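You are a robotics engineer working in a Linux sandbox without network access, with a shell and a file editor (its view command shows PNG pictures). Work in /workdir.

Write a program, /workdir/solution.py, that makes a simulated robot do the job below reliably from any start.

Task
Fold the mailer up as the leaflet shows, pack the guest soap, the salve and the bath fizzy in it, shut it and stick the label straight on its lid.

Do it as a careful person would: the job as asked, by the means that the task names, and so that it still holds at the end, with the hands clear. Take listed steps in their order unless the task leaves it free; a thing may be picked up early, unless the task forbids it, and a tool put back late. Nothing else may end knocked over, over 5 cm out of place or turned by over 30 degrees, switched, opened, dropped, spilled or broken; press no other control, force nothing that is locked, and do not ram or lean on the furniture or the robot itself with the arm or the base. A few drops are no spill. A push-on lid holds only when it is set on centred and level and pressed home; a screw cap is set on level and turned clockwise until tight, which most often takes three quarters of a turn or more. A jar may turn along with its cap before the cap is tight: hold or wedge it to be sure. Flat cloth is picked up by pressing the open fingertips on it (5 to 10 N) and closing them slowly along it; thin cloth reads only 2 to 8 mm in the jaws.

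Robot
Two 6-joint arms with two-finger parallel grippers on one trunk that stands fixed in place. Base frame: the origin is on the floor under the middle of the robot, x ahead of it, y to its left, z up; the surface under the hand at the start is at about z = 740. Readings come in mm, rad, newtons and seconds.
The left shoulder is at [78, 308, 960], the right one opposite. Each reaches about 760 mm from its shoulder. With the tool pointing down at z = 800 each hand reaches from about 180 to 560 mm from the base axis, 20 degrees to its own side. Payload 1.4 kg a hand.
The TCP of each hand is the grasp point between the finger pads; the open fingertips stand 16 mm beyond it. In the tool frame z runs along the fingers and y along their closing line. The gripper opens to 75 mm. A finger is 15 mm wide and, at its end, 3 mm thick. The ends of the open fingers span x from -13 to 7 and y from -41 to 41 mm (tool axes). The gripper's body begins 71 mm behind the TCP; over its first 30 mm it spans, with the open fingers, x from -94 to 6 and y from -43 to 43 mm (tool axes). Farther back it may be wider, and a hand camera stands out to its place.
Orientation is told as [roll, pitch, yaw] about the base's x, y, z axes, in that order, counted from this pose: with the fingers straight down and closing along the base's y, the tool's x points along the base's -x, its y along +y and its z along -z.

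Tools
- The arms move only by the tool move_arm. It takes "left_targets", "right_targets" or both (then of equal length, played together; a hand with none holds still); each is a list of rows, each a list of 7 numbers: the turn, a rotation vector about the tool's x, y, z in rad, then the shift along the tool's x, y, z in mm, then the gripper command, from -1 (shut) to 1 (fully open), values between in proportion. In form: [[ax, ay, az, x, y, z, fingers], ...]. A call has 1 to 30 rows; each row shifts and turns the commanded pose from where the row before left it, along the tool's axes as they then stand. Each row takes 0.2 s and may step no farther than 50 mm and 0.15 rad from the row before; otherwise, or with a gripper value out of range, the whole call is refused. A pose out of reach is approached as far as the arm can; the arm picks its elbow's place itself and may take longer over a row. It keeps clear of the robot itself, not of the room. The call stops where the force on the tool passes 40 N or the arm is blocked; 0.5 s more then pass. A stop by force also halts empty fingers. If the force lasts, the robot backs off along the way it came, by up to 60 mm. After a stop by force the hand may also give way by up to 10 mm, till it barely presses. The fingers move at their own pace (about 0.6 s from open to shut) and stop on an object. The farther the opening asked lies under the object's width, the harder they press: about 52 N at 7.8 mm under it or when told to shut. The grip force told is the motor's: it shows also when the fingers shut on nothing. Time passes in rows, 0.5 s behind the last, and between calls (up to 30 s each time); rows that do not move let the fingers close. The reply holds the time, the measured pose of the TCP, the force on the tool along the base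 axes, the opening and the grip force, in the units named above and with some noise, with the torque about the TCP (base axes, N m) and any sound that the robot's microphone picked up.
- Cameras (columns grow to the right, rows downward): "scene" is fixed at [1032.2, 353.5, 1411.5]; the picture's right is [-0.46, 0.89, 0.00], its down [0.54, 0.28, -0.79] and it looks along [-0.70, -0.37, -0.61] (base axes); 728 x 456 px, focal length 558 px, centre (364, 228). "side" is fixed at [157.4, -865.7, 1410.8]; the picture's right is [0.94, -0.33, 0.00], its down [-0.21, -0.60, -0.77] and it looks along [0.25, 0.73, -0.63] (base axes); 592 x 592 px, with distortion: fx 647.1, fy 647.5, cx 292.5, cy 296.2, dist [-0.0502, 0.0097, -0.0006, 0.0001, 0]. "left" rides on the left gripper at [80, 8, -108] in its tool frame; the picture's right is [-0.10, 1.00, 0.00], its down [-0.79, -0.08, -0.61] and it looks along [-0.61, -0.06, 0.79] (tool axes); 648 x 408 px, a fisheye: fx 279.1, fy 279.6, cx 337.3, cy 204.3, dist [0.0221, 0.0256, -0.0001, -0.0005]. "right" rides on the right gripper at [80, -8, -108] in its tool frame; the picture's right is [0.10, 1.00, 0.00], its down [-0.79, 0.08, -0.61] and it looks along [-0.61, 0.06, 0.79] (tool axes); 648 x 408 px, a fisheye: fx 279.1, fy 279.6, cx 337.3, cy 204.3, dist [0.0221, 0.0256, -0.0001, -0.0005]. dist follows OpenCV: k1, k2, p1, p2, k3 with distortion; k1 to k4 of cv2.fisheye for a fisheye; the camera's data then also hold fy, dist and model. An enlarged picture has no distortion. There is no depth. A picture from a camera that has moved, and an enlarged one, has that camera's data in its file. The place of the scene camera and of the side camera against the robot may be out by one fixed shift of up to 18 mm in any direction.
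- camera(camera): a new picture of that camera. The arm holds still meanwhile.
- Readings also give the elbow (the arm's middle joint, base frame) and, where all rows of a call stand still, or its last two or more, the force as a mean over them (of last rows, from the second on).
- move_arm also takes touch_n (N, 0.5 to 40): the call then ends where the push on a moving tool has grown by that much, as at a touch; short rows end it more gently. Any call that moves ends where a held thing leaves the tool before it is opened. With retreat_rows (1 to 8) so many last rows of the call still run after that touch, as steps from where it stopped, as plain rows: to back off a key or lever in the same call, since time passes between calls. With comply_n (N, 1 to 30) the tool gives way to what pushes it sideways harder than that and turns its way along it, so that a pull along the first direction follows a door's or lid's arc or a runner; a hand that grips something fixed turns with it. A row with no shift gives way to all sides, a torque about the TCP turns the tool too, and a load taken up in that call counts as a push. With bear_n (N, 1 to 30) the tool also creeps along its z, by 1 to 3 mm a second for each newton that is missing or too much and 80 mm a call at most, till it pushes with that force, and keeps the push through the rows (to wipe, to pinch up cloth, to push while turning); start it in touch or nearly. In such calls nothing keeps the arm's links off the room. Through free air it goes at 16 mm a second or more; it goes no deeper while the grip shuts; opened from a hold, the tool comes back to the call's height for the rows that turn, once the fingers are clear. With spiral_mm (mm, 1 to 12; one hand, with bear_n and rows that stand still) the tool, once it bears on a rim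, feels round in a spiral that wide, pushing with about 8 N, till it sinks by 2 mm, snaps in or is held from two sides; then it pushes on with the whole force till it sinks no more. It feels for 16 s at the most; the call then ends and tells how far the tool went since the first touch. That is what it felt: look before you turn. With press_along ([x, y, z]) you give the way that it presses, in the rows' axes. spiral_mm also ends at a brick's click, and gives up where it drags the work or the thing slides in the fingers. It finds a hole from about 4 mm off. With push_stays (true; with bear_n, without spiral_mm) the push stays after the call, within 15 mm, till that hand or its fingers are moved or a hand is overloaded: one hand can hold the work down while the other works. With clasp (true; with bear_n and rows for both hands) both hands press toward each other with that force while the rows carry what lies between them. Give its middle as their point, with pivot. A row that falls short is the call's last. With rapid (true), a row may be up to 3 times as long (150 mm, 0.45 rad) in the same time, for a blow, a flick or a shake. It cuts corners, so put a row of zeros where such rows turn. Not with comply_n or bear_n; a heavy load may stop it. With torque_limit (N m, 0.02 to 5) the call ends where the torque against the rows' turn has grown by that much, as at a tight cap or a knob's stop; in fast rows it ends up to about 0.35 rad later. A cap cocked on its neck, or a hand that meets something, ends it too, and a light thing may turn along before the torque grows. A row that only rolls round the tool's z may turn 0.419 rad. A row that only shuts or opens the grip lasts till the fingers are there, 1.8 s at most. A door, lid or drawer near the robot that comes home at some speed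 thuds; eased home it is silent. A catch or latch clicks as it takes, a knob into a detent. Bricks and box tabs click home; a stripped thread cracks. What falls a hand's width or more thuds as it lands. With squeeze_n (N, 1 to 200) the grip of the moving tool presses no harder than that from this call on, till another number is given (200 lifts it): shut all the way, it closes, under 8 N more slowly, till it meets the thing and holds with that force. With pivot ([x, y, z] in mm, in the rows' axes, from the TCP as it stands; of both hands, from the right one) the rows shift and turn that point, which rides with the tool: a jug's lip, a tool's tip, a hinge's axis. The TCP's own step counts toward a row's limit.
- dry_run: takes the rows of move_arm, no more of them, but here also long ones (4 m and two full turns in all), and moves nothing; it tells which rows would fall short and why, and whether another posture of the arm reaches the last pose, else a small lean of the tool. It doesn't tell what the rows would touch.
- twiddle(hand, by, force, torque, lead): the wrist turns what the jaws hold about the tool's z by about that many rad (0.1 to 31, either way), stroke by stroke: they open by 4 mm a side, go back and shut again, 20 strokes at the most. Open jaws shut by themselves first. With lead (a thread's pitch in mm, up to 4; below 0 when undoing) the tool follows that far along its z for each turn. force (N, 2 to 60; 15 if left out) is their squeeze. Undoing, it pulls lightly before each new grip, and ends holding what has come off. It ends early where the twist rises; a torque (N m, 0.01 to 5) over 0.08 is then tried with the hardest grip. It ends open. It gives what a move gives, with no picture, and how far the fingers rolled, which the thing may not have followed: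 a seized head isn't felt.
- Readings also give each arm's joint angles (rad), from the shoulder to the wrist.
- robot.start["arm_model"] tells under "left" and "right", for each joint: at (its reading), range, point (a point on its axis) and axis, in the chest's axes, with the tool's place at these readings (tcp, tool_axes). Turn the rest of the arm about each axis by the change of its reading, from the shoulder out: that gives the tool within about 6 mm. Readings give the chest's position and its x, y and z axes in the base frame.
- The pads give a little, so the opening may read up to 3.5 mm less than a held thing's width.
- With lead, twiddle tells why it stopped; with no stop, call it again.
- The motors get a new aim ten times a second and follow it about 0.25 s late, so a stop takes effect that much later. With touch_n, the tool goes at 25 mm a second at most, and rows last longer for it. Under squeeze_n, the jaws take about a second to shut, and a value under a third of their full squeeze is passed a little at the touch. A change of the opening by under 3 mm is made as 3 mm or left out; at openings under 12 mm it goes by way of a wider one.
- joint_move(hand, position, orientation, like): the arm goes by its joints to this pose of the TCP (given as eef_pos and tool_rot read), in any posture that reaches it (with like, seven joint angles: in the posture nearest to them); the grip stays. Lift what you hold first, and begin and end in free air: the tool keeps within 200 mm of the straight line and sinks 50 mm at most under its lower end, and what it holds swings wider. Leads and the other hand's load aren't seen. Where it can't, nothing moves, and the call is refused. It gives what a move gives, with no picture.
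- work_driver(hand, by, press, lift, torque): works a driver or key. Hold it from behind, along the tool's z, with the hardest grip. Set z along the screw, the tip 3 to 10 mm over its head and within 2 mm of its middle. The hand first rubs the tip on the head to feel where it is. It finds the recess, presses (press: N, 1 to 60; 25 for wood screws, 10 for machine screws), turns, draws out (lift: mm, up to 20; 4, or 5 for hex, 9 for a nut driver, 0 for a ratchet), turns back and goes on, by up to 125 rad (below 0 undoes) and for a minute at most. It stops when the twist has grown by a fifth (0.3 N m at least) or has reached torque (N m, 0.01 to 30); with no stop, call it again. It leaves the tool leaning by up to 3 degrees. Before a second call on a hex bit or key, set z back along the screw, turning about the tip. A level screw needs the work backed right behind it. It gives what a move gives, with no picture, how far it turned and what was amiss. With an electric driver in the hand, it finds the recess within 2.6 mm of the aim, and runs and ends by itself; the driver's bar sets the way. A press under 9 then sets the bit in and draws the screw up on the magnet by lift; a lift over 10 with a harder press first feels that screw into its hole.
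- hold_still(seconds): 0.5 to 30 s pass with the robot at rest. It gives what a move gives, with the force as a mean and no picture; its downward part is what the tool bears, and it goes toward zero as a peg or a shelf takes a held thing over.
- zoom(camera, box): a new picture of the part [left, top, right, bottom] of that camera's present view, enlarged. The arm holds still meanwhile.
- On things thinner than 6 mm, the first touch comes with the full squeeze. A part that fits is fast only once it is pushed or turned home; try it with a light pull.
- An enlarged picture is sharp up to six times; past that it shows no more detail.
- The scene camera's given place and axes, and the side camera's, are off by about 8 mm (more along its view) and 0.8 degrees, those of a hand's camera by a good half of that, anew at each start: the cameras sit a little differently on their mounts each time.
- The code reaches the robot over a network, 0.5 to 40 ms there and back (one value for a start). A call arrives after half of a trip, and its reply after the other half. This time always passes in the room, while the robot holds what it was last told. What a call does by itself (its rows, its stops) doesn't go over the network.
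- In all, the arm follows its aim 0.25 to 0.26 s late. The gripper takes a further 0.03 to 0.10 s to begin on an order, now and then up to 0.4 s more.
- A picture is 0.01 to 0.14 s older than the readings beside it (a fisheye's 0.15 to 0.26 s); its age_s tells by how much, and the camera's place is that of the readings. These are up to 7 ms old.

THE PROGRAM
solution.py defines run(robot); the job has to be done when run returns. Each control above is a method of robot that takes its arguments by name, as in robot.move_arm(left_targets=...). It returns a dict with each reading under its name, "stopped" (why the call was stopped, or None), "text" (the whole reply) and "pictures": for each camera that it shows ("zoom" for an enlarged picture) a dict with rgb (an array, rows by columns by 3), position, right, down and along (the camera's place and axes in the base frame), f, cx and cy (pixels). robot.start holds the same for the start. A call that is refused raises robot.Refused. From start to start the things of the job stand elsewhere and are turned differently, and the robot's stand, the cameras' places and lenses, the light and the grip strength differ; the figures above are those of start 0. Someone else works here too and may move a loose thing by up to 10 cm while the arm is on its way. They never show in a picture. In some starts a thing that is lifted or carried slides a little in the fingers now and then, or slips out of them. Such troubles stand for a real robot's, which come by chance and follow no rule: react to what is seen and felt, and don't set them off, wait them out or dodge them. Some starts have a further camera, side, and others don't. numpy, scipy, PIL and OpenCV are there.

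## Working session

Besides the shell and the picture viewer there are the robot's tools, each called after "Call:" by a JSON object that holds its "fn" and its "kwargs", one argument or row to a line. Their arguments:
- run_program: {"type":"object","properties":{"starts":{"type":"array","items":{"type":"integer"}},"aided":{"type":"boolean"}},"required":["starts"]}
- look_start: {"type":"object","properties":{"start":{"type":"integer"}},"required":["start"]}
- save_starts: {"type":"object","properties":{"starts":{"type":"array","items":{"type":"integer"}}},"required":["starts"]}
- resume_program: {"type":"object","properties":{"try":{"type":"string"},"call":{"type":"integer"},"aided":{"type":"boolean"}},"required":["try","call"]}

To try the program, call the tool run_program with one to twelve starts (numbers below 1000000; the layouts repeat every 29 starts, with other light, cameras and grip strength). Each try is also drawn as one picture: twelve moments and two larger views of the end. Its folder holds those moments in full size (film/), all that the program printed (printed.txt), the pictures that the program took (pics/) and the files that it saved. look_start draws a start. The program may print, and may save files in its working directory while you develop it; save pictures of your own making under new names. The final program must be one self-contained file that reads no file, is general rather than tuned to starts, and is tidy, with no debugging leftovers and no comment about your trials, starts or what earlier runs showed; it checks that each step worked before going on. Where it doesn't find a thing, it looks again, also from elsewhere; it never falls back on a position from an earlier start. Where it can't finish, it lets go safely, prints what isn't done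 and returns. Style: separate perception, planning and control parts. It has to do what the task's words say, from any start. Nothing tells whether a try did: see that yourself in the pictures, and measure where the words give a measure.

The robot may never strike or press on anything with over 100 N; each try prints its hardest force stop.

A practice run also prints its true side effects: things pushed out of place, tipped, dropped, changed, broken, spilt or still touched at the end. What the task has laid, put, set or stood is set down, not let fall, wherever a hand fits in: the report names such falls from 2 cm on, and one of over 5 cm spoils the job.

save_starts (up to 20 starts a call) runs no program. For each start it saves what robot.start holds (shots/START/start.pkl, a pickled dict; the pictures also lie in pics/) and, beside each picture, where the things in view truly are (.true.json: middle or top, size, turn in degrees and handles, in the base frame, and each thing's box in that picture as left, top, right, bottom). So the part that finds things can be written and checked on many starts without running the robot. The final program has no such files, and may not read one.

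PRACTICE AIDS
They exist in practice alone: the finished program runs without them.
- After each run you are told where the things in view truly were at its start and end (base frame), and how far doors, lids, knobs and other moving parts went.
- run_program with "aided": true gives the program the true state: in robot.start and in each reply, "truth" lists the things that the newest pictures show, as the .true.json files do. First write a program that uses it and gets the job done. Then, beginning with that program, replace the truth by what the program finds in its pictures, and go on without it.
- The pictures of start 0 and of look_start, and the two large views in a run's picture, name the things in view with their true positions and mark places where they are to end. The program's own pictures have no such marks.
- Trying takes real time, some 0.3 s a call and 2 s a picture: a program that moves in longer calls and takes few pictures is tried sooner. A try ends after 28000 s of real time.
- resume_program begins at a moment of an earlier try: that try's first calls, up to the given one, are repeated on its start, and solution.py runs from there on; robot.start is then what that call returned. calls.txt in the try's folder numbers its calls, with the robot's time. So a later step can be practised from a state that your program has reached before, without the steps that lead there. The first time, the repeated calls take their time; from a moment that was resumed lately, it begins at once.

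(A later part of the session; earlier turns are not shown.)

View /workdir/tmp/m.png

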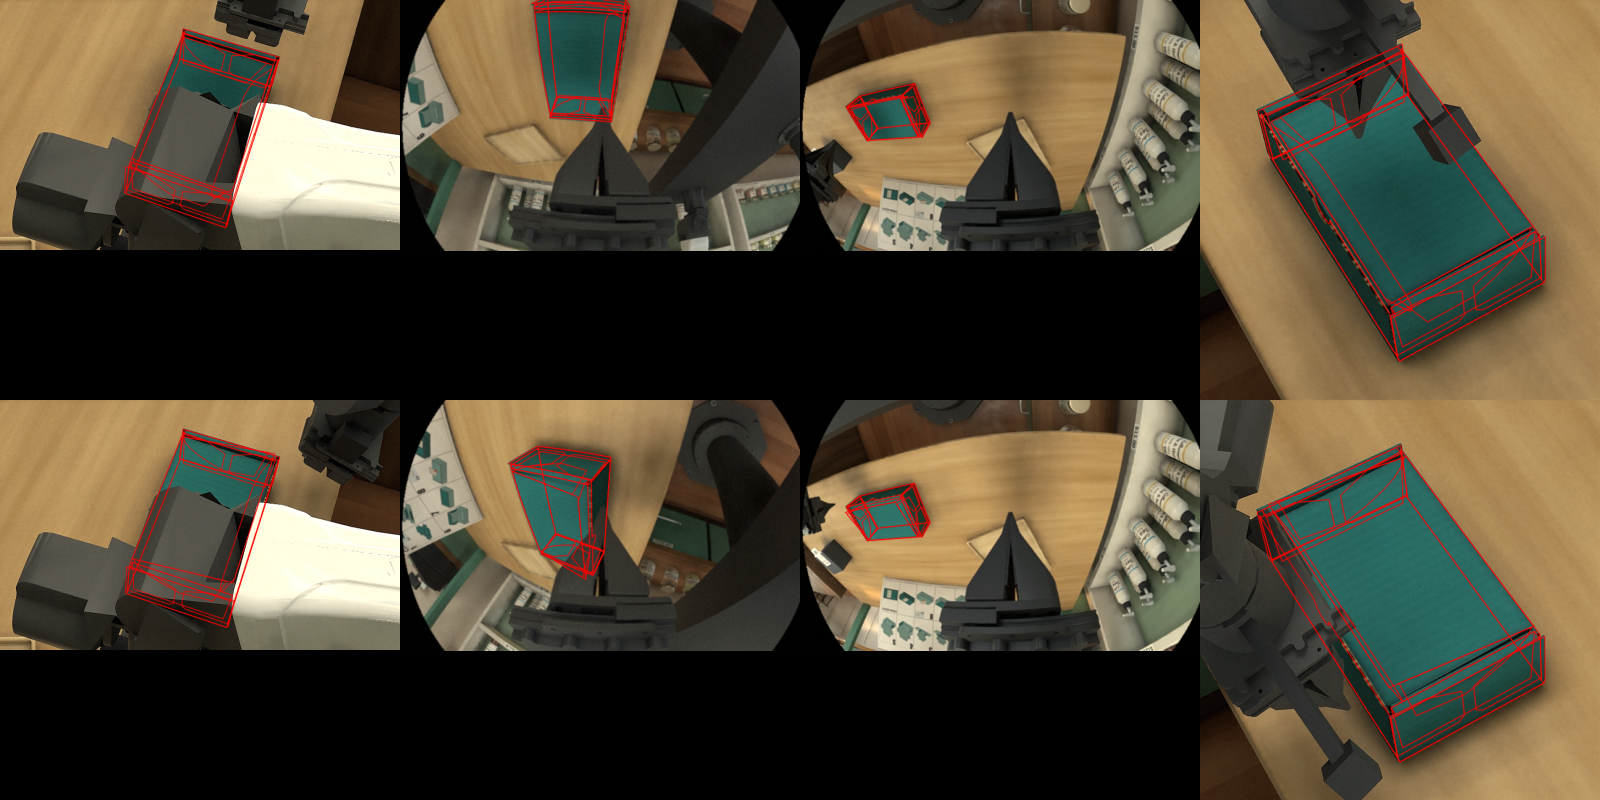

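```bash
cd /workdir && wc -l src/*.py && cat src/60_job.py
```

```text
   139 src/00_head.py
    74 src/10_mailer.py
   176 src/20_arm.py
   220 src/30_view.py
   113 src/32_things.py
   136 src/34_folded.py
    82 src/40_plan.py
   150 src/42_room.py
   390 src/45_folds.py
    62 src/46_goods.py
    79 src/47_pack.py
    95 src/48_places.py
   144 src/50_control.py
   185 src/55_worker.py
   636 src/60_job.py
  2681 total
# ======================================================================================
# The job
# ======================================================================================

class Job(Worker):
    """The steps of the job."""

    def __init__(self, robot):
        super().__init__(robot)
        self.goods = {}
        self.label = None
        self.flap_angle = 91

    def survey(self):
        """Find the flat blank, and calibrate the arms and the cameras on it."""
        rig = self.rig
        self.rest()
        for _ in attempts("the flat mailer can't be measured"):
            before = {camera: self.look(camera) for camera in rig.lenses}
            self.box, shots = find_blank(before.values()), []
            for hand in HANDS:
                for goal in survey_poses(hand, self.box):
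                    self.travel({hand: goal})
                    shots.append((hand, self.look(hand), rig.read(hand)))
                self.rest(hand)
            sightings = [(hand, read, locate_camera(view, self.box)) for hand, view, read in shots]
            sightings = [sighting for sighting in sightings if sighting[2] is not None]
            if len(sightings) > 0.7 * len(shots) and same_blank(before["scene"], self.look("scene")):
                break
        rays = {hand: fingertip_ray([view for name, view, _ in shots if name == hand], rig.models[hand].mount)
                for hand in HANDS}
        self.box = calibrate(rig.models, sightings, rays, self.box)
        for camera in rig.fixed:
            view = rig.look(camera, apply(self.box, 1.2 * mailer_points({})))
            seen = locate_camera(view, self.box)
            if seen is not None:
                rig.fixed[camera] = self.box @ seen @ inverse(view.pose)
        for hand, view, read in shots:
            view.pose = rig.models[hand].camera_on(rig.models[hand].true_pose(read))
        views = [view for _, view, _ in shots]
        self.room.set_leaflet(find_leaflet(views, self.box))
        self.room.table_edge = find_table_edge(views + [*map(self.look, rig.fixed)], self.box)
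        for hand, model in rig.models.items():
            self.room.misread[hand] = model.misread(grip((300, -100 * SIDE[hand], TABLE_Z + 40), 180, (-25, 0)))

    def search(self, hand, find, names):
        """The frames of these things, as a hand's camera sees them from above."""
        spots = [(x, -SIDE[hand] * y, TABLE_Z) for y in (300, 150) for x in (450, 300, 600)]
        found = find([self.look(camera) for camera in (hand, *self.rig.fixed)])
        for spot in spots:
            likely = [np.mean([frame[:3, 3] for frame in found.values()], 0)] if found else []
            for point in likely + [np.array(spot)]:
                self.travel({hand: viewing_pose(self.room, hand, point, self.obstacles(hand))})
                found = find([self.look(hand)])
                if all(name in found for name in names):
                    return found
        raise Failure("can't find the " + " and the ".join(name for name in names if name not in found))

    def locate_goods(self, names):
        def region(points):
            return self.room.within_bounds(points) & (np.linalg.norm((points - self.box[:3, 3])[..., :2], axis=-1) > 40)

        self.goods = self.search("left", lambda views: find_goods(views, names, region), names)
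        self.room.blocks |= {name: (self.goods[name], 0, GOODS[name]) for name in names}

    def explore(self):
        self.locate_goods(GOODS)
        self.label = self.search("right", find_label, ["label"])["label"]
        self.room.furnish(self.label, self.goods)

    def place_blank(self):
        """Drag the flat blank to where the arms can work on it."""
        goal = plan_place(self.room, self.box, "flat", "walls")
        wanted, newtons = min(22, room_for(self.room, "flat", goal).min()), 12
        self.observe()
        for attempt in range(9):
            turn = abs(place_of(inverse(goal) @ self.box)[2])
            if room_for(self.room, "flat", self.box).min() > wanted - 1.5 * attempt and turn < 5 + attempt:
                break
            before = self.box
            self.drag(plan_drag(self.room, self.box, step_towards(self.room, self.box, goal), newtons))
            self.observe()
            if shift_between(before, self.box) < 6:
                newtons = min(newtons + 4, 24)
        require(room_for(self.room, "flat", self.box).min() > 0, "the flat mailer can't be brought within reach")
        self.rest()

    def take_flap(self, hold):
        """The flat flap is bent up by friction, till a finger fits under it."""
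        lift, lower = lift_flap()
        scoop = scoop_flap() + [holding_flap(*hold, 14), holding_flap(*hold)]
        for _ in attempts("the lid's flap doesn't come up", 5):
            with self.pinned("left", [(x, 172) for x in (30, 50, 70)], lift + scoop, against=(-1, 0)):
                self.do("right", brace_flap())
                self.go("right", lift, 30)
                self.rig.wait(3)
                self.go("right", lower + scoop)
            if self.holds("right", 4, 3):
                break
            self.let_go("right", FORK, 50, 0)

    def heave(self, start, bent, slack):
        """The back wall is bent up by the lid's flap."""
        stroke = swing_lid(start, bent)
        with self.pinned("left", [(10, -20), (10, -5), (10, 10), (-25, -5), (-25, 5)], stroke, {"back": bent[0]}):
            self.go("right", stroke)
            self.rig.wait(SETTING_TIME)
            self.go("right", swing_lid(bent, slack, effort=0), 80)
        self.angles |= {"back": slack[0], "right flap": slack[1]}
        self.rest("left")

    def start_back_wall(self):
        """Bend the back wall up and pull the mailer to where there is more room; returns the hold on the flap."""
        goal, wall = self.place_for("walls", "front ear"), self.angles["back"]
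        first_place = off_trunk(self.box)
        hold, bent, slack, _ = plan_heave(self.room, "right", first_place, goal, wall)
        if wall < 15:
            self.take_flap(hold)
        else:
            self.do("right", retake_flap(hold, self.angles["right flap"]))
            require(self.holds("right"), "the lid's flap was missed")
        if wall < 40:
            self.carry("right", first_place, 0)
            self.heave(hold, bent, slack)
            hold = slack
        self.carry("right", goal, 0)
        return hold

    def catch_wall(self, slack, leant):
        """Leant back by its lid, the mailer lifts its front wall into the left hand."""
        catch = catch_front_wall()
        self.approach("left", catch[0])
        self.go("right", [holding_flap(*leant).but((0, 0, 10))])
        self.angles |= {"pitch": 13, "roll": -2, "back": leant[0] + 13, "right flap": leant[1]}
        self.observe("left", "pitch", "roll", "back")
        self.angles |= {"pitch": 6, "roll": 0, "front": 30, "back": slack[0], "right flap": 28}
        self.go("left", catch[:3])
        self.go_both({"left": catch[3:] + [anchor_front_wall(62)], "right": [holding_flap(*slack).but((0, 6, 0))]})
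        require(self.holds("left", 5, 4), "the front wall was missed")
        self.angles["front"] = 54

    def set_back_wall(self):
        """The right hand bends the back wall past square, and then the flap flat again."""
        self.go("right", 2 * [self.last["right"].but(opening=36)]
                + regrip_flap(plan_second_heave(self.room, "right", self.box)[0])[:1])
        for attempt in attempts("the lid's flap doesn't come flat again", 4):
            self.observe(None, "pitch", "roll", "back", "right flap")
            slope = self.angles["back"] - self.angles["pitch"]
            if attempt and self.angles["right flap"] < 8 + 3 * attempt:
                break
            start, bent, slack = plan_second_heave(self.room, "right", self.box, min(slope + 11, 56))
            regrip = regrip_flap(start)
            self.go("right", [regrip[0].but(back=45 * (attempt > 0)), *regrip])
            require(self.holds("right"), "the lid's flap was missed")
            self.go("right", swing_lid(start, bent))
            self.rig.wait(SETTING_TIME)
            self.go("right", swing_lid(bent, slack, effort=0), 80)
            self.rig.wait(5 * SETTING_TIME)
            self.go("right", leave_flap(slack), 80)
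            self.angles |= {"back": 58, "right flap": 6}

    def set_front_wall(self):
        self.go("left", [anchor_front_wall(104)])
        self.rig.wait(SETTING_TIME)
        self.go("left", [anchor_front_wall(62)])
        self.leave_front_wall()
        self.angles |= {"pitch": 0, "roll": 0, "front": 56}

    def walls_stand(self):
        return min(self.angles["front"], self.angles["back"]) > 42

    def raise_walls(self):
        if self.walls_stand() and self.angles["right flap"] < 18:
            return
        hold = self.start_back_wall()
        _, bent, slack, leant = plan_heave(self.room, "right", self.box, self.box, hold[0], hold[2:])
        if slack[0] > hold[0] + 3:
            self.heave(hold, bent, slack)
            hold = slack
        self.catch_wall((hold[0], *slack[1:]), (hold[0] - 25, *leant[1:]))
        as_caught = self.box
        self.set_back_wall()
        self.rebase(as_caught)
        self.set_front_wall()
        self.observe("left", "front", "back")
        require(self.walls_stand(), "the front and back walls don't stay up")

    def take_front_wall(self):
        wall = self.angles["front"]
        around = holding_front(max(wall, 68), opening=36)
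        around = around.but(holding_front(wall).pose[:3, 3] - around.pose[:3, 3])
        self.do("left", [around.but((0, -4, 0), back=45), around.but((0, -4, 0)), around.but(opening=0.0)])
        require(self.holds("left"), "the front wall was missed")
        self.go("left", [holding_front(100).but((0, 0, 5)), holding_front(90).but(force=2 * DOWN)])
        self.angles["front"] = 88
        self.observe()

    def leave_front_wall(self):
        held = self.last["left"].but(force=np.zeros(3))
        self.go("left", [held] + [held.but((0, -4, 0), back, opening=44) for back in (0, 40)], 80)

    def turn_ear_in(self, hand, wall, degrees):
        self.line_up(hand, fold_ear(wall, self.angles[wall], degrees)[0][0], "back")
        push, leave = fold_ear(wall, self.angles[wall], degrees)
        self.go(hand, push)
        self.rig.wait(SETTING_TIME)
        self.go(hand, leave, 80)
        self.angles[f"{hand} {wall} ear"] = sprung_back(degrees)

    def press_ears(self):
        """The right hand bears down on both right ears, and so holds both walls up."""
        self.line_up("right", stand_back_wall(52)[0], "back", "lid")
        slack, more = self.angles["back"], 0.0
        for attempt in attempts("the back wall doesn't stand up straight", 4):
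            stroke = stand_back_wall(slack, more)
            self.go("right", stroke[:2])
            self.go("right", stroke[2:], 30)
            self.angles["back"] = HELD_BACK_WALL
            self.observe(None, "back")
            if abs(HELD_BACK_WALL - self.angles["back"]) < 1.8 + 0.6 * attempt:
                break
            more += np.clip(0.8 * (HELD_BACK_WALL - self.angles["back"]), -4, 4)
            self.go("right", stroke[:0:-1])

    def flatten_wing(self, hand):
        """A wing that is up already would be in the way of the work on the ears."""
        with self.pinned(hand, [(135, 0)], [self.last[OTHER[hand]]]):
            self.rig.wait(2 * SETTING_TIME)
        self.angles[f"{hand} outer"] = 10

    def place_for_ears(self):
        """Ears give a poor hold for carrying, so a place that suits the right side as well is preferred."""
        goal = self.place_for("ears and side", "left side")
        return goal if room_for(self.room, "ears and side", goal).min() > 13 else self.place_for("left ears", "right side")

    def fold_right_ears(self):
        self.take_front_wall()
        self.carry("left", self.place_for("front ear", "back ear", "ears and side"), 7)
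        if self.angles["right outer"] > 20:
            self.flatten_wing("right")
        self.turn_ear_in("right", "front", OVERFOLD)
        self.carry("left", self.place_for("back ear", "ears and side"), 7)
        self.turn_ear_in("right", "back", OVERFOLD + 7 * self.tried)
        self.carry("left", self.place_for_ears(), 7)
        self.press_ears()
        self.leave_front_wall()

    def fold_left_ears(self):
        for wall in ("front", "back"):
            self.turn_ear_in("left", wall, 132 + 5 * self.tried)
        self.do("left", take_ears())
        require(self.holds("left"), "the left ears were missed")
        self.withdraw("right", (0, 0, 5), (30, 0, 50))
        self.angles |= {"left front ear": 90, "left back ear": 90}

    def raise_side(self, hand):
        """The holding hand tips the box, so that this hand can take the wing's end and bend the wing up."""
        holder, scoop = OTHER[hand], scoop_wing()
        self.check_walls(hand, scoop[0])
        level = self.last[holder]
        self.go(holder, placed(turn_about((98, 0, 0), (0, 1, 0), 9), [level]))
        self.go(hand, scoop[1:3])
        self.go_both({hand: scoop[3:], holder: [level]})
        require(self.holds(hand), f"the {hand} wing was missed")
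        for attempt in attempts(f"the {hand} wing doesn't get past the lid's flap"):
            with contextlib.suppress(Blocked):
                self.go(hand, raise_wing(12 * attempt))
            if self.held_off(hand, RIGHTWARD) < 9:
                break
            self.go(hand, raise_wing(12 * attempt)[4::-1])
        self.rig.wait(SETTING_TIME)
        self.go(hand, leave_wing(), 80)
        self.angles |= {f"{hand} outer": 53, f"{hand} top": 6, f"{hand} inner": 8}

    def check_walls(self, hand, step):
        self.line_up(hand, step, "front", "back")
        require(min(self.angles["front"], self.angles["back"]) > 76 and self.rig.gap(OTHER[hand]) > 1,
                "the front and back walls aren't held up")
        self.angles |= {"front": 88, "back": 87}

    def roll_side(self, hand, stroke):
        self.check_walls(hand, stroke[0])
        self.go(hand, stroke)
        for attempt in attempts(f"the {hand} inner wall doesn't roll in"):
            for step in squeeze_wing(4 * attempt):
                with contextlib.suppress(Blocked):
                    self.go(hand, [step], 20)
            if self.holds(hand, DOUBLE_WALL - 1.3 + attempt, 2 + attempt):
                break
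        self.angles |= {f"{hand} {part}": 90 for part in ("outer", "top", "inner", "front ear", "back ear")}

    def seat_side(self, hand):
        """The fingers slide down the double wall, so that friction pushes its tabs into their slots."""
< truncated lines 311-333 >
...   self.withdraw(hand, (0, 0, 5), (0, 0, 40))

    def fold_side(self, hand):
        """Bend a wing up and roll it in till its tabs click."""
        if self.angles[f"{hand} outer"] < 38:
            self.raise_side(hand)
        self.rig.clicked = False
        self.roll_side(hand, roll_wing() if self.angles[f"{hand} inner"] < 40 else roll_wing_again())
        self.seat_side(hand)
        for attempt in attempts(f"the {hand} wall's tabs don't click home", 7):
            if self.rig.clicked:
                break
            if not self.stays_up(hand):
                self.roll_side(hand, roll_wing_again())
            elif attempt % 2:
                self.hold_side(hand)
            else:
                self.latch_side(hand)
                continue
            self.seat_side(hand)

    def hold_side(self, hand):
        self.do(hand, take_side())
        require(self.holds(hand, DOUBLE_WALL, 3), f"the box's {hand} side was missed")

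    def fold_right_side(self):
        self.carry("left", self.place_for("right side", "left side", enough=9))
        self.fold_side("right")
        self.let_go("right")

    def fold_left_side(self):
        self.hold_side("right")
        self.let_go("left")
        self.carry("right", self.place_for("left side", "packing"))
        self.fold_side("left")
        self.let_go("left")
        self.let_go("right", 30)
        self.rest()

    def move_box(self, *stages):
        goal = self.place_for(*stages)
        if goal is not self.box:
            self.hold_side("right")
            self.carry("right", goal)
            self.let_go("right", 30)
            self.rest("right")
            self.observe()

    def feel_floor(self, tip, floor):
        """The open left hand sinks till it bears on a floor; returns by how much it was higher than thought."""
        rig = self.rig
        with contextlib.suppress(Blocked):
            rig.move({"left": [(pose((0, 0, up)) @ tip, 70) for up in (35, 4)]}, 60)
            for depth in range(0, 29, 4):
                before = rig.tip("left")[2, 3]
                rig.move({"left": [(pose((0, 0, -depth)) @ tip, 70)] * 2})
                if depth and before - rig.tip("left")[2, 3] < 1.8 or rig.force("left")[2] > 28:
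                    break
        return np.clip(floor - 1 - finger_edges(rig.tip("left"), 70)[:, 2].min(), -5, 18)

    def pick(self, name, tip):
        """Lift a good by this hold, if it still lies there; returns the hold as it was taken."""
        rig, expected = self.rig, self.goods[name]
        hold = inverse(expected) @ tip
        self.travel({"left": pose((0, 0, 55)) @ tip}, 70)
        view = self.look("left")
        seen = fit_thing([view], name, expected)
        if seen is not None and separation(seen, expected)[0] < 20:
            error = (0, 0, self.feel_floor(seen @ hold, expected[2, 3]))
            rig.models["left"].correct(rig.read("left"), error)
            view.pose = pose(error) @ view.pose
            surer = fit_thing([view], name, seen)
            tip = (seen if surer is None else surer) @ hold
            rig.move({"left": [(tip, 70)] * 3}, 60)
            rig.move({"left": [(tip, 0.0)]}, squeeze_n=10)
            rig.move({"left": [(pose((0, 0, up)) @ tip, 0.0) for up in (0, 0, 85)]}, 80)
        return tip

    def has_load(self, tolerance=30):
        """Whether the left hand is shut on a good; one that it holds askew passes only a wide tolerance."""
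        return self.rig.opening["left"] == 0 and self.holds("left", GOOD_WIDTH, tolerance)

    def set_down(self, name, x, pitch):
        """Carry the held good to its berth and leave it there, unless it slips away before."""
        low = setting_down(x, pitch, self.angles["lid"])
        self.travel({"left": self.path("left", [low.but((0, 0, 80))])[0][0]}, speed=120)
        self.observe("left")
        if self.has_load():
            self.go("left", [low.but((0, 0, up)) for up in (70, 0)])
            if self.has_load():
                del self.goods[name], self.room.blocks[name]
            self.go("left", [low.but((0, 0, up), opening=58) for up in (0, 0, 0, 85)], 70)

    def put_back(self, tip):
        """A good that is still in the hand is set down again where it was taken."""
        if self.has_load():
            here = self.here("left")
            self.go("left", [here.but((0, 0, max(0, 90 - here.pose[2, 3])))])
            self.travel({"left": pose((0, 0, 85)) @ tip}, speed=120)
            with contextlib.suppress(Blocked):
                self.rig.move({"left": [(pose((0, 0, 4)) @ tip, 0.0)]}, 40)
            self.let_go("left", 70)

    def pack_good(self, name, x, pitches):
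        for _ in attempts(f"the {name} isn't packed", 6):
            tip, pitch = plan_pick(self.room, "left", name, self.goods,
                                   reachable_pitches(self.room, "left", self.box, x, pitches), self.obstacles("left"))
            tip = self.pick(name, tip)
            with self.room.loaded("left", [(0, 0, -4, 1.3 * GOODS[name][0])]):
                try:
                    if self.has_load(5):
                        self.set_down(name, x, pitch)
                finally:
                    self.put_back(tip)
            if name not in self.goods:
                break
            self.locate_goods(list(self.goods))

    def pack(self):
        self.move_box("packing", "lid")
        for name, (x, pitches) in zip(GOODS, BERTHS):
            if name in self.goods:
                self.pack_good(name, x, pitches)
        self.rest("left")

    def fold_flap(self, hand):
        """The other hand clamps the lid while this one folds a flap; it ends pinching the flap."""
        self.observe(None, "lid")
        self.do(OTHER[hand], with_lid(self.angles["lid"], clamp_tuck()) + clamp_tuck()[-1:])
        require(self.holds(OTHER[hand]), "the tuck was missed")
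        self.angles["lid"] = 0
        for attempt in attempts(f"the {hand} flap doesn't stay folded"):
            push, leave = fold_ear("lid", 89, 158 + 4 * attempt)
            self.do(hand, push)
            self.rig.wait(SETTING_TIME)
            self.go(hand, leave, 80)
            self.angles[f"{hand} flap"] = 95
            self.observe(hand, f"{hand} flap")
            if self.angles[f"{hand} flap"] > 89 - attempt:
                break
        self.pinch_flap(hand)

    def pinch_flap(self, hand):
        self.do(hand, square_flap(self.flap_angle, self.angles["lid"]))
        require(self.holds(hand), f"the {hand} flap was missed")
        self.angles[f"{hand} flap"] = self.flap_angle

    def release_flap(self, hand):
        apart = self.last[hand].but(opening=20)
        self.go(hand, [apart, apart, apart.but(back=55)], 120)
        self.rest(hand)

    def fold_flaps(self):
        self.move_box("lid")
        self.fold_flap("right")
        self.go("left", [clamp_tuck()[index] for index in (1, 1, 0)], 100)
        self.rest("left")
        self.release_flap("right")
        self.fold_flap("left")

    def fold_tuck(self):
        self.go("right", [self.last["right"].but(opening=14, force=np.zeros(3)), holding_tuck(0, 0, 35, opening=14)]
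                + 2 * [holding_tuck(0, 0, 35)])
        require(self.holds("right"), "the tuck was missed")
        self.go("right", [holding_tuck(0, tuck, 35) for tuck in np.linspace(0, 80, 5)])
        self.rig.wait(3)
        slack = holding_tuck(0, 44, 35)
        self.go("right", [slack, slack.but(opening=36), slack.but(back=55, opening=36)])
        self.angles["tuck"] = 44

    def roll_tuck_in(self):
        """The left hand steadies the lid by its flap, while the right one rolls the tuck round."""
        if not self.holds("left"):
            self.pinch_flap("right")
            self.release_flap("right")
            self.pinch_flap("left")
        roll = roll_tuck(self.angles["lid"])
        self.do("right", roll)
        if tuck_stands_up(self.look("left"), self.box, self.angles):
            self.go("right", roll[::-1])
            raise Failure("the finger has slipped off the tuck")
        self.angles["tuck"] = 75
        if self.held_off("right", -DOWN) > 9.5:
            self.go("right", roll[::-1])
            self.flap_angle -= 3
            raise Failure("a flap is in the tuck's way")
        self.release_flap("left")

    def swing_lid_down(self):
        swing = lower_lid(self.angles["lid"])
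        self.go("right", swing[:3])
        self.angles |= {"lid": 42, "tuck": 142}
        self.observe(None, "lid", "pitch")
        if self.angles["pitch"] < -6 or self.angles["lid"] < 30:
            self.go("right", swing[2::-1])
            self.angles |= {"lid": 0, "tuck": 75}
            self.flap_angle += 3
            raise Failure("the flaps don't go into the box")
        with contextlib.suppress(Blocked):
            self.go("right", swing[3:])
            self.rig.wait(3)
        self.withdraw("right", (0, 0, 10), (0, 0, 110))
        self.angles |= {"pitch": 0, "lid": 90, "tuck": 115}

    def shut_lid(self):
        """With the lid part way down, its flaps are in the box already; farther down, so is its tuck."""
        if self.angles["lid"] < 30:
            self.roll_tuck_in()
            self.swing_lid_down()
        elif self.angles["lid"] < TUCKED_LID:
            self.do("right", roll_tuck(self.angles["lid"])[1:])
            self.swing_lid_down()

    def observe_lid(self):
        """A lid that was brought down either stays there or springs half open."""
        self.angles |= {"lid": 42, "tuck": 85}
        self.angles = likeliest(self.mailer_views(), self.box, [self.angles | {"lid": 90, "tuck": 115}, self.angles])
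        self.observe(None, "lid")

    def press_lid_home(self):
        self.observe_lid()
        for _ in attempts("the lid doesn't stay shut"):
            require(self.angles["lid"] > TUCKED_LID, "the tuck has sprung out of the box")
            self.go("right", press_lid(self.angles["lid"]))
            self.rig.wait(3)
            self.withdraw("right", (0, 0, 10), (0, 0, 110))
            self.observe_lid()
            if self.angles["lid"] > 75:
                break
        self.rest("right")

    def face_label_hand(self):
        """Turn the shut box till the right hand can lay the label straight on it; returns the holds for that."""
        for _ in attempts("the lid is out of reach for the label", 5):
            space, *holds = plan_label(self.room, self.label, self.box)
            turned = {hand: plan_label(self.room, self.label, moved(self.box, 0, 10, 15 * SIDE[hand]))[0] for hand in HANDS}
            hand = max(turned, key=turned.get)
            if space > min(16, turned[hand] - 2):
                require(space > -12, "there is no room to handle the label")
                return holds
            self.do(hand, nudge())
            self.rest(hand)
            self.observe()

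    def peel_label(self, lower):
        """Take the label off its feeder by its free end; returns the hold with which to lay it."""
        for _ in attempts("the label's feeder doesn't stay in its place"):
            self.label = self.search("right", find_label, ["label"])["label"]
            self.room.set_feeder(self.label)
            take, lay = self.face_label_hand()
            self.approach("right", placed(inverse(self.box) @ self.label, take_label(take))[0])
            seen = sight_thing(self.look("right"), "label", self.label)
            if seen is not None and separation(seen, self.label)[0] < 15:
                stroke = placed(inverse(self.box) @ seen @ pose(lower * DOWN), take_label(take))
                with contextlib.suppress(Blocked):
                    self.go("right", stroke[:-3], 30)
                self.go("right", stroke[-3:])
                return lay

    def fetch_label(self):
        """Bring the label over the lid and see how it hangs in the fingers; returns the stroke that lays it."""
        for attempt in attempts("the label doesn't come off its feeder"):
            hold = self.peel_label(2.5 * attempt)
            with self.room.loaded("right", label_balls(hold)):
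                self.line_up("right", placed(LABEL_SPOT, lay_label(hold))[0])
            self.travel({"left": facing_pose(self.room, self.rig.tip("right") @ hanging_label(hold), self.obstacles("left"))})
            self.observe("left")
            hanging = self.rig.tip("right") @ hanging_label(hold)
            seen = fit_thing([self.look("left")], "loose label", hanging)
            if seen is not None:
                return placed(label_aim(inverse(seen) @ hanging), lay_label(hold))
            self.rest("left")

    def stick_label(self):
        stroke = self.fetch_label()
        self.go("right", stroke[:2])
        self.go("right", stroke[2:], 30)
        self.approach("left", dab(30)[0].but((0, 0, 30)))
        self.go("left", dab(30)[:2])
        self.go("right", leave_label(stroke[-1]), 20)
        self.withdraw("right", (20, 0, 30))
        self.rest("right")
        self.go("left", dab(30)[2:] + dab(13) + dab(-9) + dab(-31))
        self.withdraw("left", (0, 0, 40))
        self.rest("left")

    def check_label(self):
        spot = apply(self.box, LABEL_SPOT[:3, 3])
        self.travel({"right": viewing_pose(self.room, "right", spot, self.obstacles("right"), 170)})
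        self.observe("right")
        seen = fit_thing([self.look("right")], "loose label", self.box @ LABEL_SPOT)
        self.rest("right")
        require(seen is not None and (np.abs(place_of(inverse(self.box @ LABEL_SPOT) @ seen)) < (20, 10, 6)).all(),
                "the label isn't straight on the lid")


SIDE_CREASES = {hand: [f"{hand} outer", f"{hand} top", f"{hand} inner"] for hand in HANDS}
PARTS = {   # the steps of each part of the job, and the creases that a mishap in it can leave at any angle
    "bring the mailer within reach": ([Job.place_blank], []),
    "raise its front and back walls": ([Job.raise_walls], ["front", "back", "right flap"]),
    "fold its ears and right side": ([Job.fold_right_ears, Job.fold_left_ears, Job.fold_right_side],
                                     ["front", "back", *SIDE_CREASES["right"]]),
    "fold its left side": ([Job.fold_left_side], SIDE_CREASES["left"]),
    "pack the goods": ([Job.pack], ["lid"]),
    "fold the lid's flaps": ([Job.fold_flaps, Job.fold_tuck], ["lid", "left flap", "right flap"]),
    "shut the lid": ([Job.shut_lid, Job.press_lid_home], ["lid", "tuck"]),
    "stick the label on": ([Job.stick_label], []),
    "get the label straight": ([Job.check_label], []),
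}


def run(robot):
    job, undone = Job(robot), list(PARTS)
    try:
        job.work_through([Job.survey, Job.explore], [], 1)
        for part, (steps, creases) in PARTS.items():
            job.work_through(steps, creases)
            undone.remove(part)
        print("Done.")
    except Failure as trouble:
        print(f"Stopped because {trouble}. Not done: {', '.join(undone)}.")
```

```bash
cd /workdir && sed -n 309,336p src/60_job.py; cat src/55_worker.py
```

```text
        return True

    def latch_side(self, hand):
        self.do(hand, pressing_side(0)[:2])
        with contextlib.suppress(Blocked):
            self.go(hand, pressing_side(33)[2:], 20)
            self.rig.wait(3)
        self.withdraw(hand, (0, 0, 5), (0, 0, 40))

    def fold_side(self, hand):
        """Bend a wing up and roll it in till its tabs click."""
        if self.angles[f"{hand} outer"] < 38:
            self.raise_side(hand)
        self.rig.clicked = False
        self.roll_side(hand, roll_wing() if self.angles[f"{hand} inner"] < 40 else roll_wing_again())
        self.seat_side(hand)
        for attempt in attempts(f"the {hand} wall's tabs don't click home", 7):
            if self.rig.clicked:
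                break
            if not self.stays_up(hand):
                self.roll_side(hand, roll_wing_again())
            elif attempt % 2:
                self.hold_side(hand)
            else:
                self.latch_side(hand)
                continue
            self.seat_side(hand)

class Worker:
    """Plays strokes on the mailer, and keeps track of where it lies and how far it is folded."""

    def __init__(self, robot):
        self.rig = Rig(robot)
        self.room = Room()
        self.box = on_table(0, 0, 0)
        self.angles = dict.fromkeys(CREASES, 0.0)
        self.last = {}
        self.tried = 0

    def look(self, camera):
        self.rig.wait()
        return self.rig.look(camera)

    def mailer_views(self):
        self.rig.wait()
        points = apply(self.box, 1.25 * mailer_points(self.angles))
        return {camera: self.rig.look(camera, None if camera in HANDS else points) for camera in self.rig.lenses}

    def observe(self, hand=None, *creases):
        """Measure where the mailer lies, where this hand is beside it, and how these creases stand."""
        for attempt in attempts("the mailer doesn't look as it should", 4):
            fit = MailerFit(self.mailer_views(), self.box, self.angles, creases)
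            fit.cover(wide=attempt > 0)
            fit.sharpen()
            box, angles = fit.state(fit.x)
            nearby = separation(box, self.box)[0] < 35
            self.rebase(box)
            if nearby and fit.fits():
                break
        self.angles |= {name: angles[name] for name in creases}
        if hand:
            self.rig.models[hand].correct(self.rig.read(hand), fit.hand_error(hand, self.rig.tip(hand)))

    def rebase(self, box):
        """The box is found to be here; what the hands were last told stays the same in the room."""
        change = inverse(box) @ self.box
        for hand, step in self.last.items():
            self.last[hand] = for_hand(hand, placed(change, for_hand(hand, [step])))[0]
        self.box = box

    def obstacles(self, hand):
        other = OTHER[hand]
        return np.vstack([self.room.in_the_way(other, self.rig.tip(other), self.rig.gap(other)),
                          mailer_balls(self.box, self.angles)])

    def travel(self, goals, opening=0.0, speed=230, **options):
        """Take hands through free air to these poses; one that is held up sets out anew, with a wider berth."""
        for hand, goal in goals.items():
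            require(self.room.free(hand, arm_balls(hand, joint_angles(hand, goal))) > -25, "an arm has no room for its work")
        for attempt in attempts("an arm's way is blocked"):
            routes = {hand: self.room.route(hand, self.rig.aim(hand), goal, max(opening, self.rig.gap(hand)),
                                            self.obstacles(hand), 1 + 2 * attempt) for hand, goal in goals.items()}
            paths = {hand: [(tip, self.rig.opening[hand] if 2 * index + 1 < len(route) else opening)
                            for index, tip in enumerate(route)] for hand, route in routes.items()}
            with contextlib.suppress(Blocked):
                return self.rig.move(paths, speed, **options)

    def rest(self, *hands):
        self.travel({hand: rest_pose(hand) for hand in hands or HANDS})

    def path(self, hand, stroke):
        return [(pushing(hand, self.box @ step.pose, self.box[:3, :3] @ step.force), step.opening)
                for step in for_hand(hand, stroke)]

    def here(self, hand):
        """The waypoint at which a hand has come to rest."""
        step = Waypoint((0, 0, 0), 0, opening=self.rig.opening[hand])
        return for_hand(hand, [step.but(pose=inverse(self.box) @ self.rig.tip(hand))])[0]

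    def go_both(self, strokes, speed=50, **options):
        self.last.update({hand: stroke[-1] for hand, stroke in strokes.items()})
        self.rig.move({hand: self.path(hand, stroke) for hand, stroke in strokes.items()}, speed, **options)

    def go(self, hand, stroke, speed=50, **options):
        self.go_both({hand: stroke}, speed, **options)

    def approach(self, hand, step):
        self.travel({hand: self.path(hand, [step])[0][0]}, step.opening, squeeze_n=200)

    def line_up(self, hand, step, *creases):
        """Travel to a waypoint and look at the mailer from there, till it is found where it was expected."""
        for _ in attempts("the mailer doesn't stay in its place"):
            self.approach(hand, step)
            expected = self.box
            self.observe(hand, *creases)
            if shift_between(expected, self.box) < 20:
                break

    def do(self, hand, stroke, speed=50, **options):
        self.line_up(hand, stroke[0])
        self.go(hand, stroke, speed, **options)

    def held_off(self, hand, direction):
        """By how much (mm) something keeps a hand from its last waypoint, in this direction."""
        self.rig.wait()
        return (self.here(hand).pose - self.last[hand].pose)[:3, 3] @ direction

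    def withdraw(self, hand, *shifts):
        self.go(hand, [self.last[hand].but(shift, force=np.zeros(3)) for shift in shifts], 120)

    def let_go(self, hand, opening=45, back=0, up=75):
        apart = self.here(hand).but((0, 0, 4), opening=opening)
        self.go(hand, [apart] * 3 + [apart.but((0, 0, up), back)], 100)

    def stand_clear(self):
        """Both hands let go of what they hold and draw back, as far as they can."""
        for hand in sorted(HANDS, key=lambda hand: -self.rig.tip(hand)[2, 3]):
            gap = self.rig.gap(hand)
            with contextlib.suppress(Failure):
                self.let_go(hand, min(gap + 24, 62) if gap > 0.3 else 0, 50, 25)
        for hand in HANDS:
            with contextlib.suppress(Failure):
                self.rest(hand)

    def work_through(self, steps, creases, tries=3):
        """Take these steps; after a mishap these creases are measured, and the steps are begun anew."""
        for tried in range(tries):
            self.tried = tried
            try:
                if tried:
                    self.angles |= {"pitch": 0, "roll": 0}
                    self.observe(None, *creases)
                for step in steps:
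                    step(self)
                return
            except Failure:
                self.stand_clear()
                if tried == tries - 1:
                    raise

    def holds(self, hand, thickness=CARD, tolerance=2.0):
        self.rig.wait()
        return abs(self.rig.gap(hand) - thickness) < tolerance

    @contextlib.contextmanager
    def pinned(self, hand, spots, stroke, *folds, against=(0, 0)):
        """This hand holds the mailer down, out of the way of the other's stroke and of these folds."""
        other = OTHER[hand]
        obstacles = np.vstack([mailer_balls(self.box, self.angles | fold) for fold in ({}, *folds)]
                              + [self.room.in_the_way(other, self.box @ step.pose, step.opening)
                                 for step in for_hand(other, stroke)])
        pin = plan_pin(self.room, hand, self.box, spots, obstacles[obstacles[:, 2] > TABLE_Z + 5], against)
        self.approach(hand, pin[0])
        self.go(hand, pin, 80)
        yield
        self.withdraw(hand, (0, 0, 6), (0, 0, 70))

    def drag(self, strokes):
        """Both hands slide the mailer over the table."""
        self.travel({hand: self.path(hand, stroke)[0][0] for hand, stroke in strokes.items()})
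        self.go_both({hand: stroke[1:2] for hand, stroke in strokes.items()}, 100)
        with contextlib.suppress(Blocked):
            self.go_both({hand: stroke[2:-2] for hand, stroke in strokes.items()}, 30)
        self.lift_off()

    def lift_off(self):
        """The hands stop pulling before they stop pressing, or they would flick the card away."""
        self.rig.wait()
        spots = {hand: self.here(hand) for hand in HANDS}
        self.go_both({hand: [spot.but(force=newtons * DOWN) for newtons in (8, 8, 5, 2, 0)] + [spot.but((0, 0, 6))]
                      for hand, spot in spots.items()}, 20)
        self.go_both({hand: [spot.but((0, 0, 80))] for hand, spot in spots.items()}, 120)

    def place_for(self, *stages, enough=20):
        """Where the mailer has room for the first of these stages; it stays where it is if it does well there."""
        present = room_for(self.room, stages[0], self.box).min()
        if present < enough:
            goal = plan_place(self.room, self.box, *stages)
            if room_for(self.room, stages[0], goal).min() > present + 3:
                return goal
        return self.box

    def carry(self, hand, goal, lift=5):
        """The hand that holds the mailer takes it to this place."""
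        if shift_between(self.box, goal) > 4:
            held = self.last[hand]
            lifted = held.but((0, 0, lift), force=np.zeros(3))
            via = plan_carry(self.room, hand, for_hand(hand, [lifted])[0].pose, self.angles, self.box, goal)
            for place, stroke in ((self.box, [lifted]), (via, [lifted]), (goal, [lifted, held])):
                self.box = place
                self.go(hand, stroke)
```

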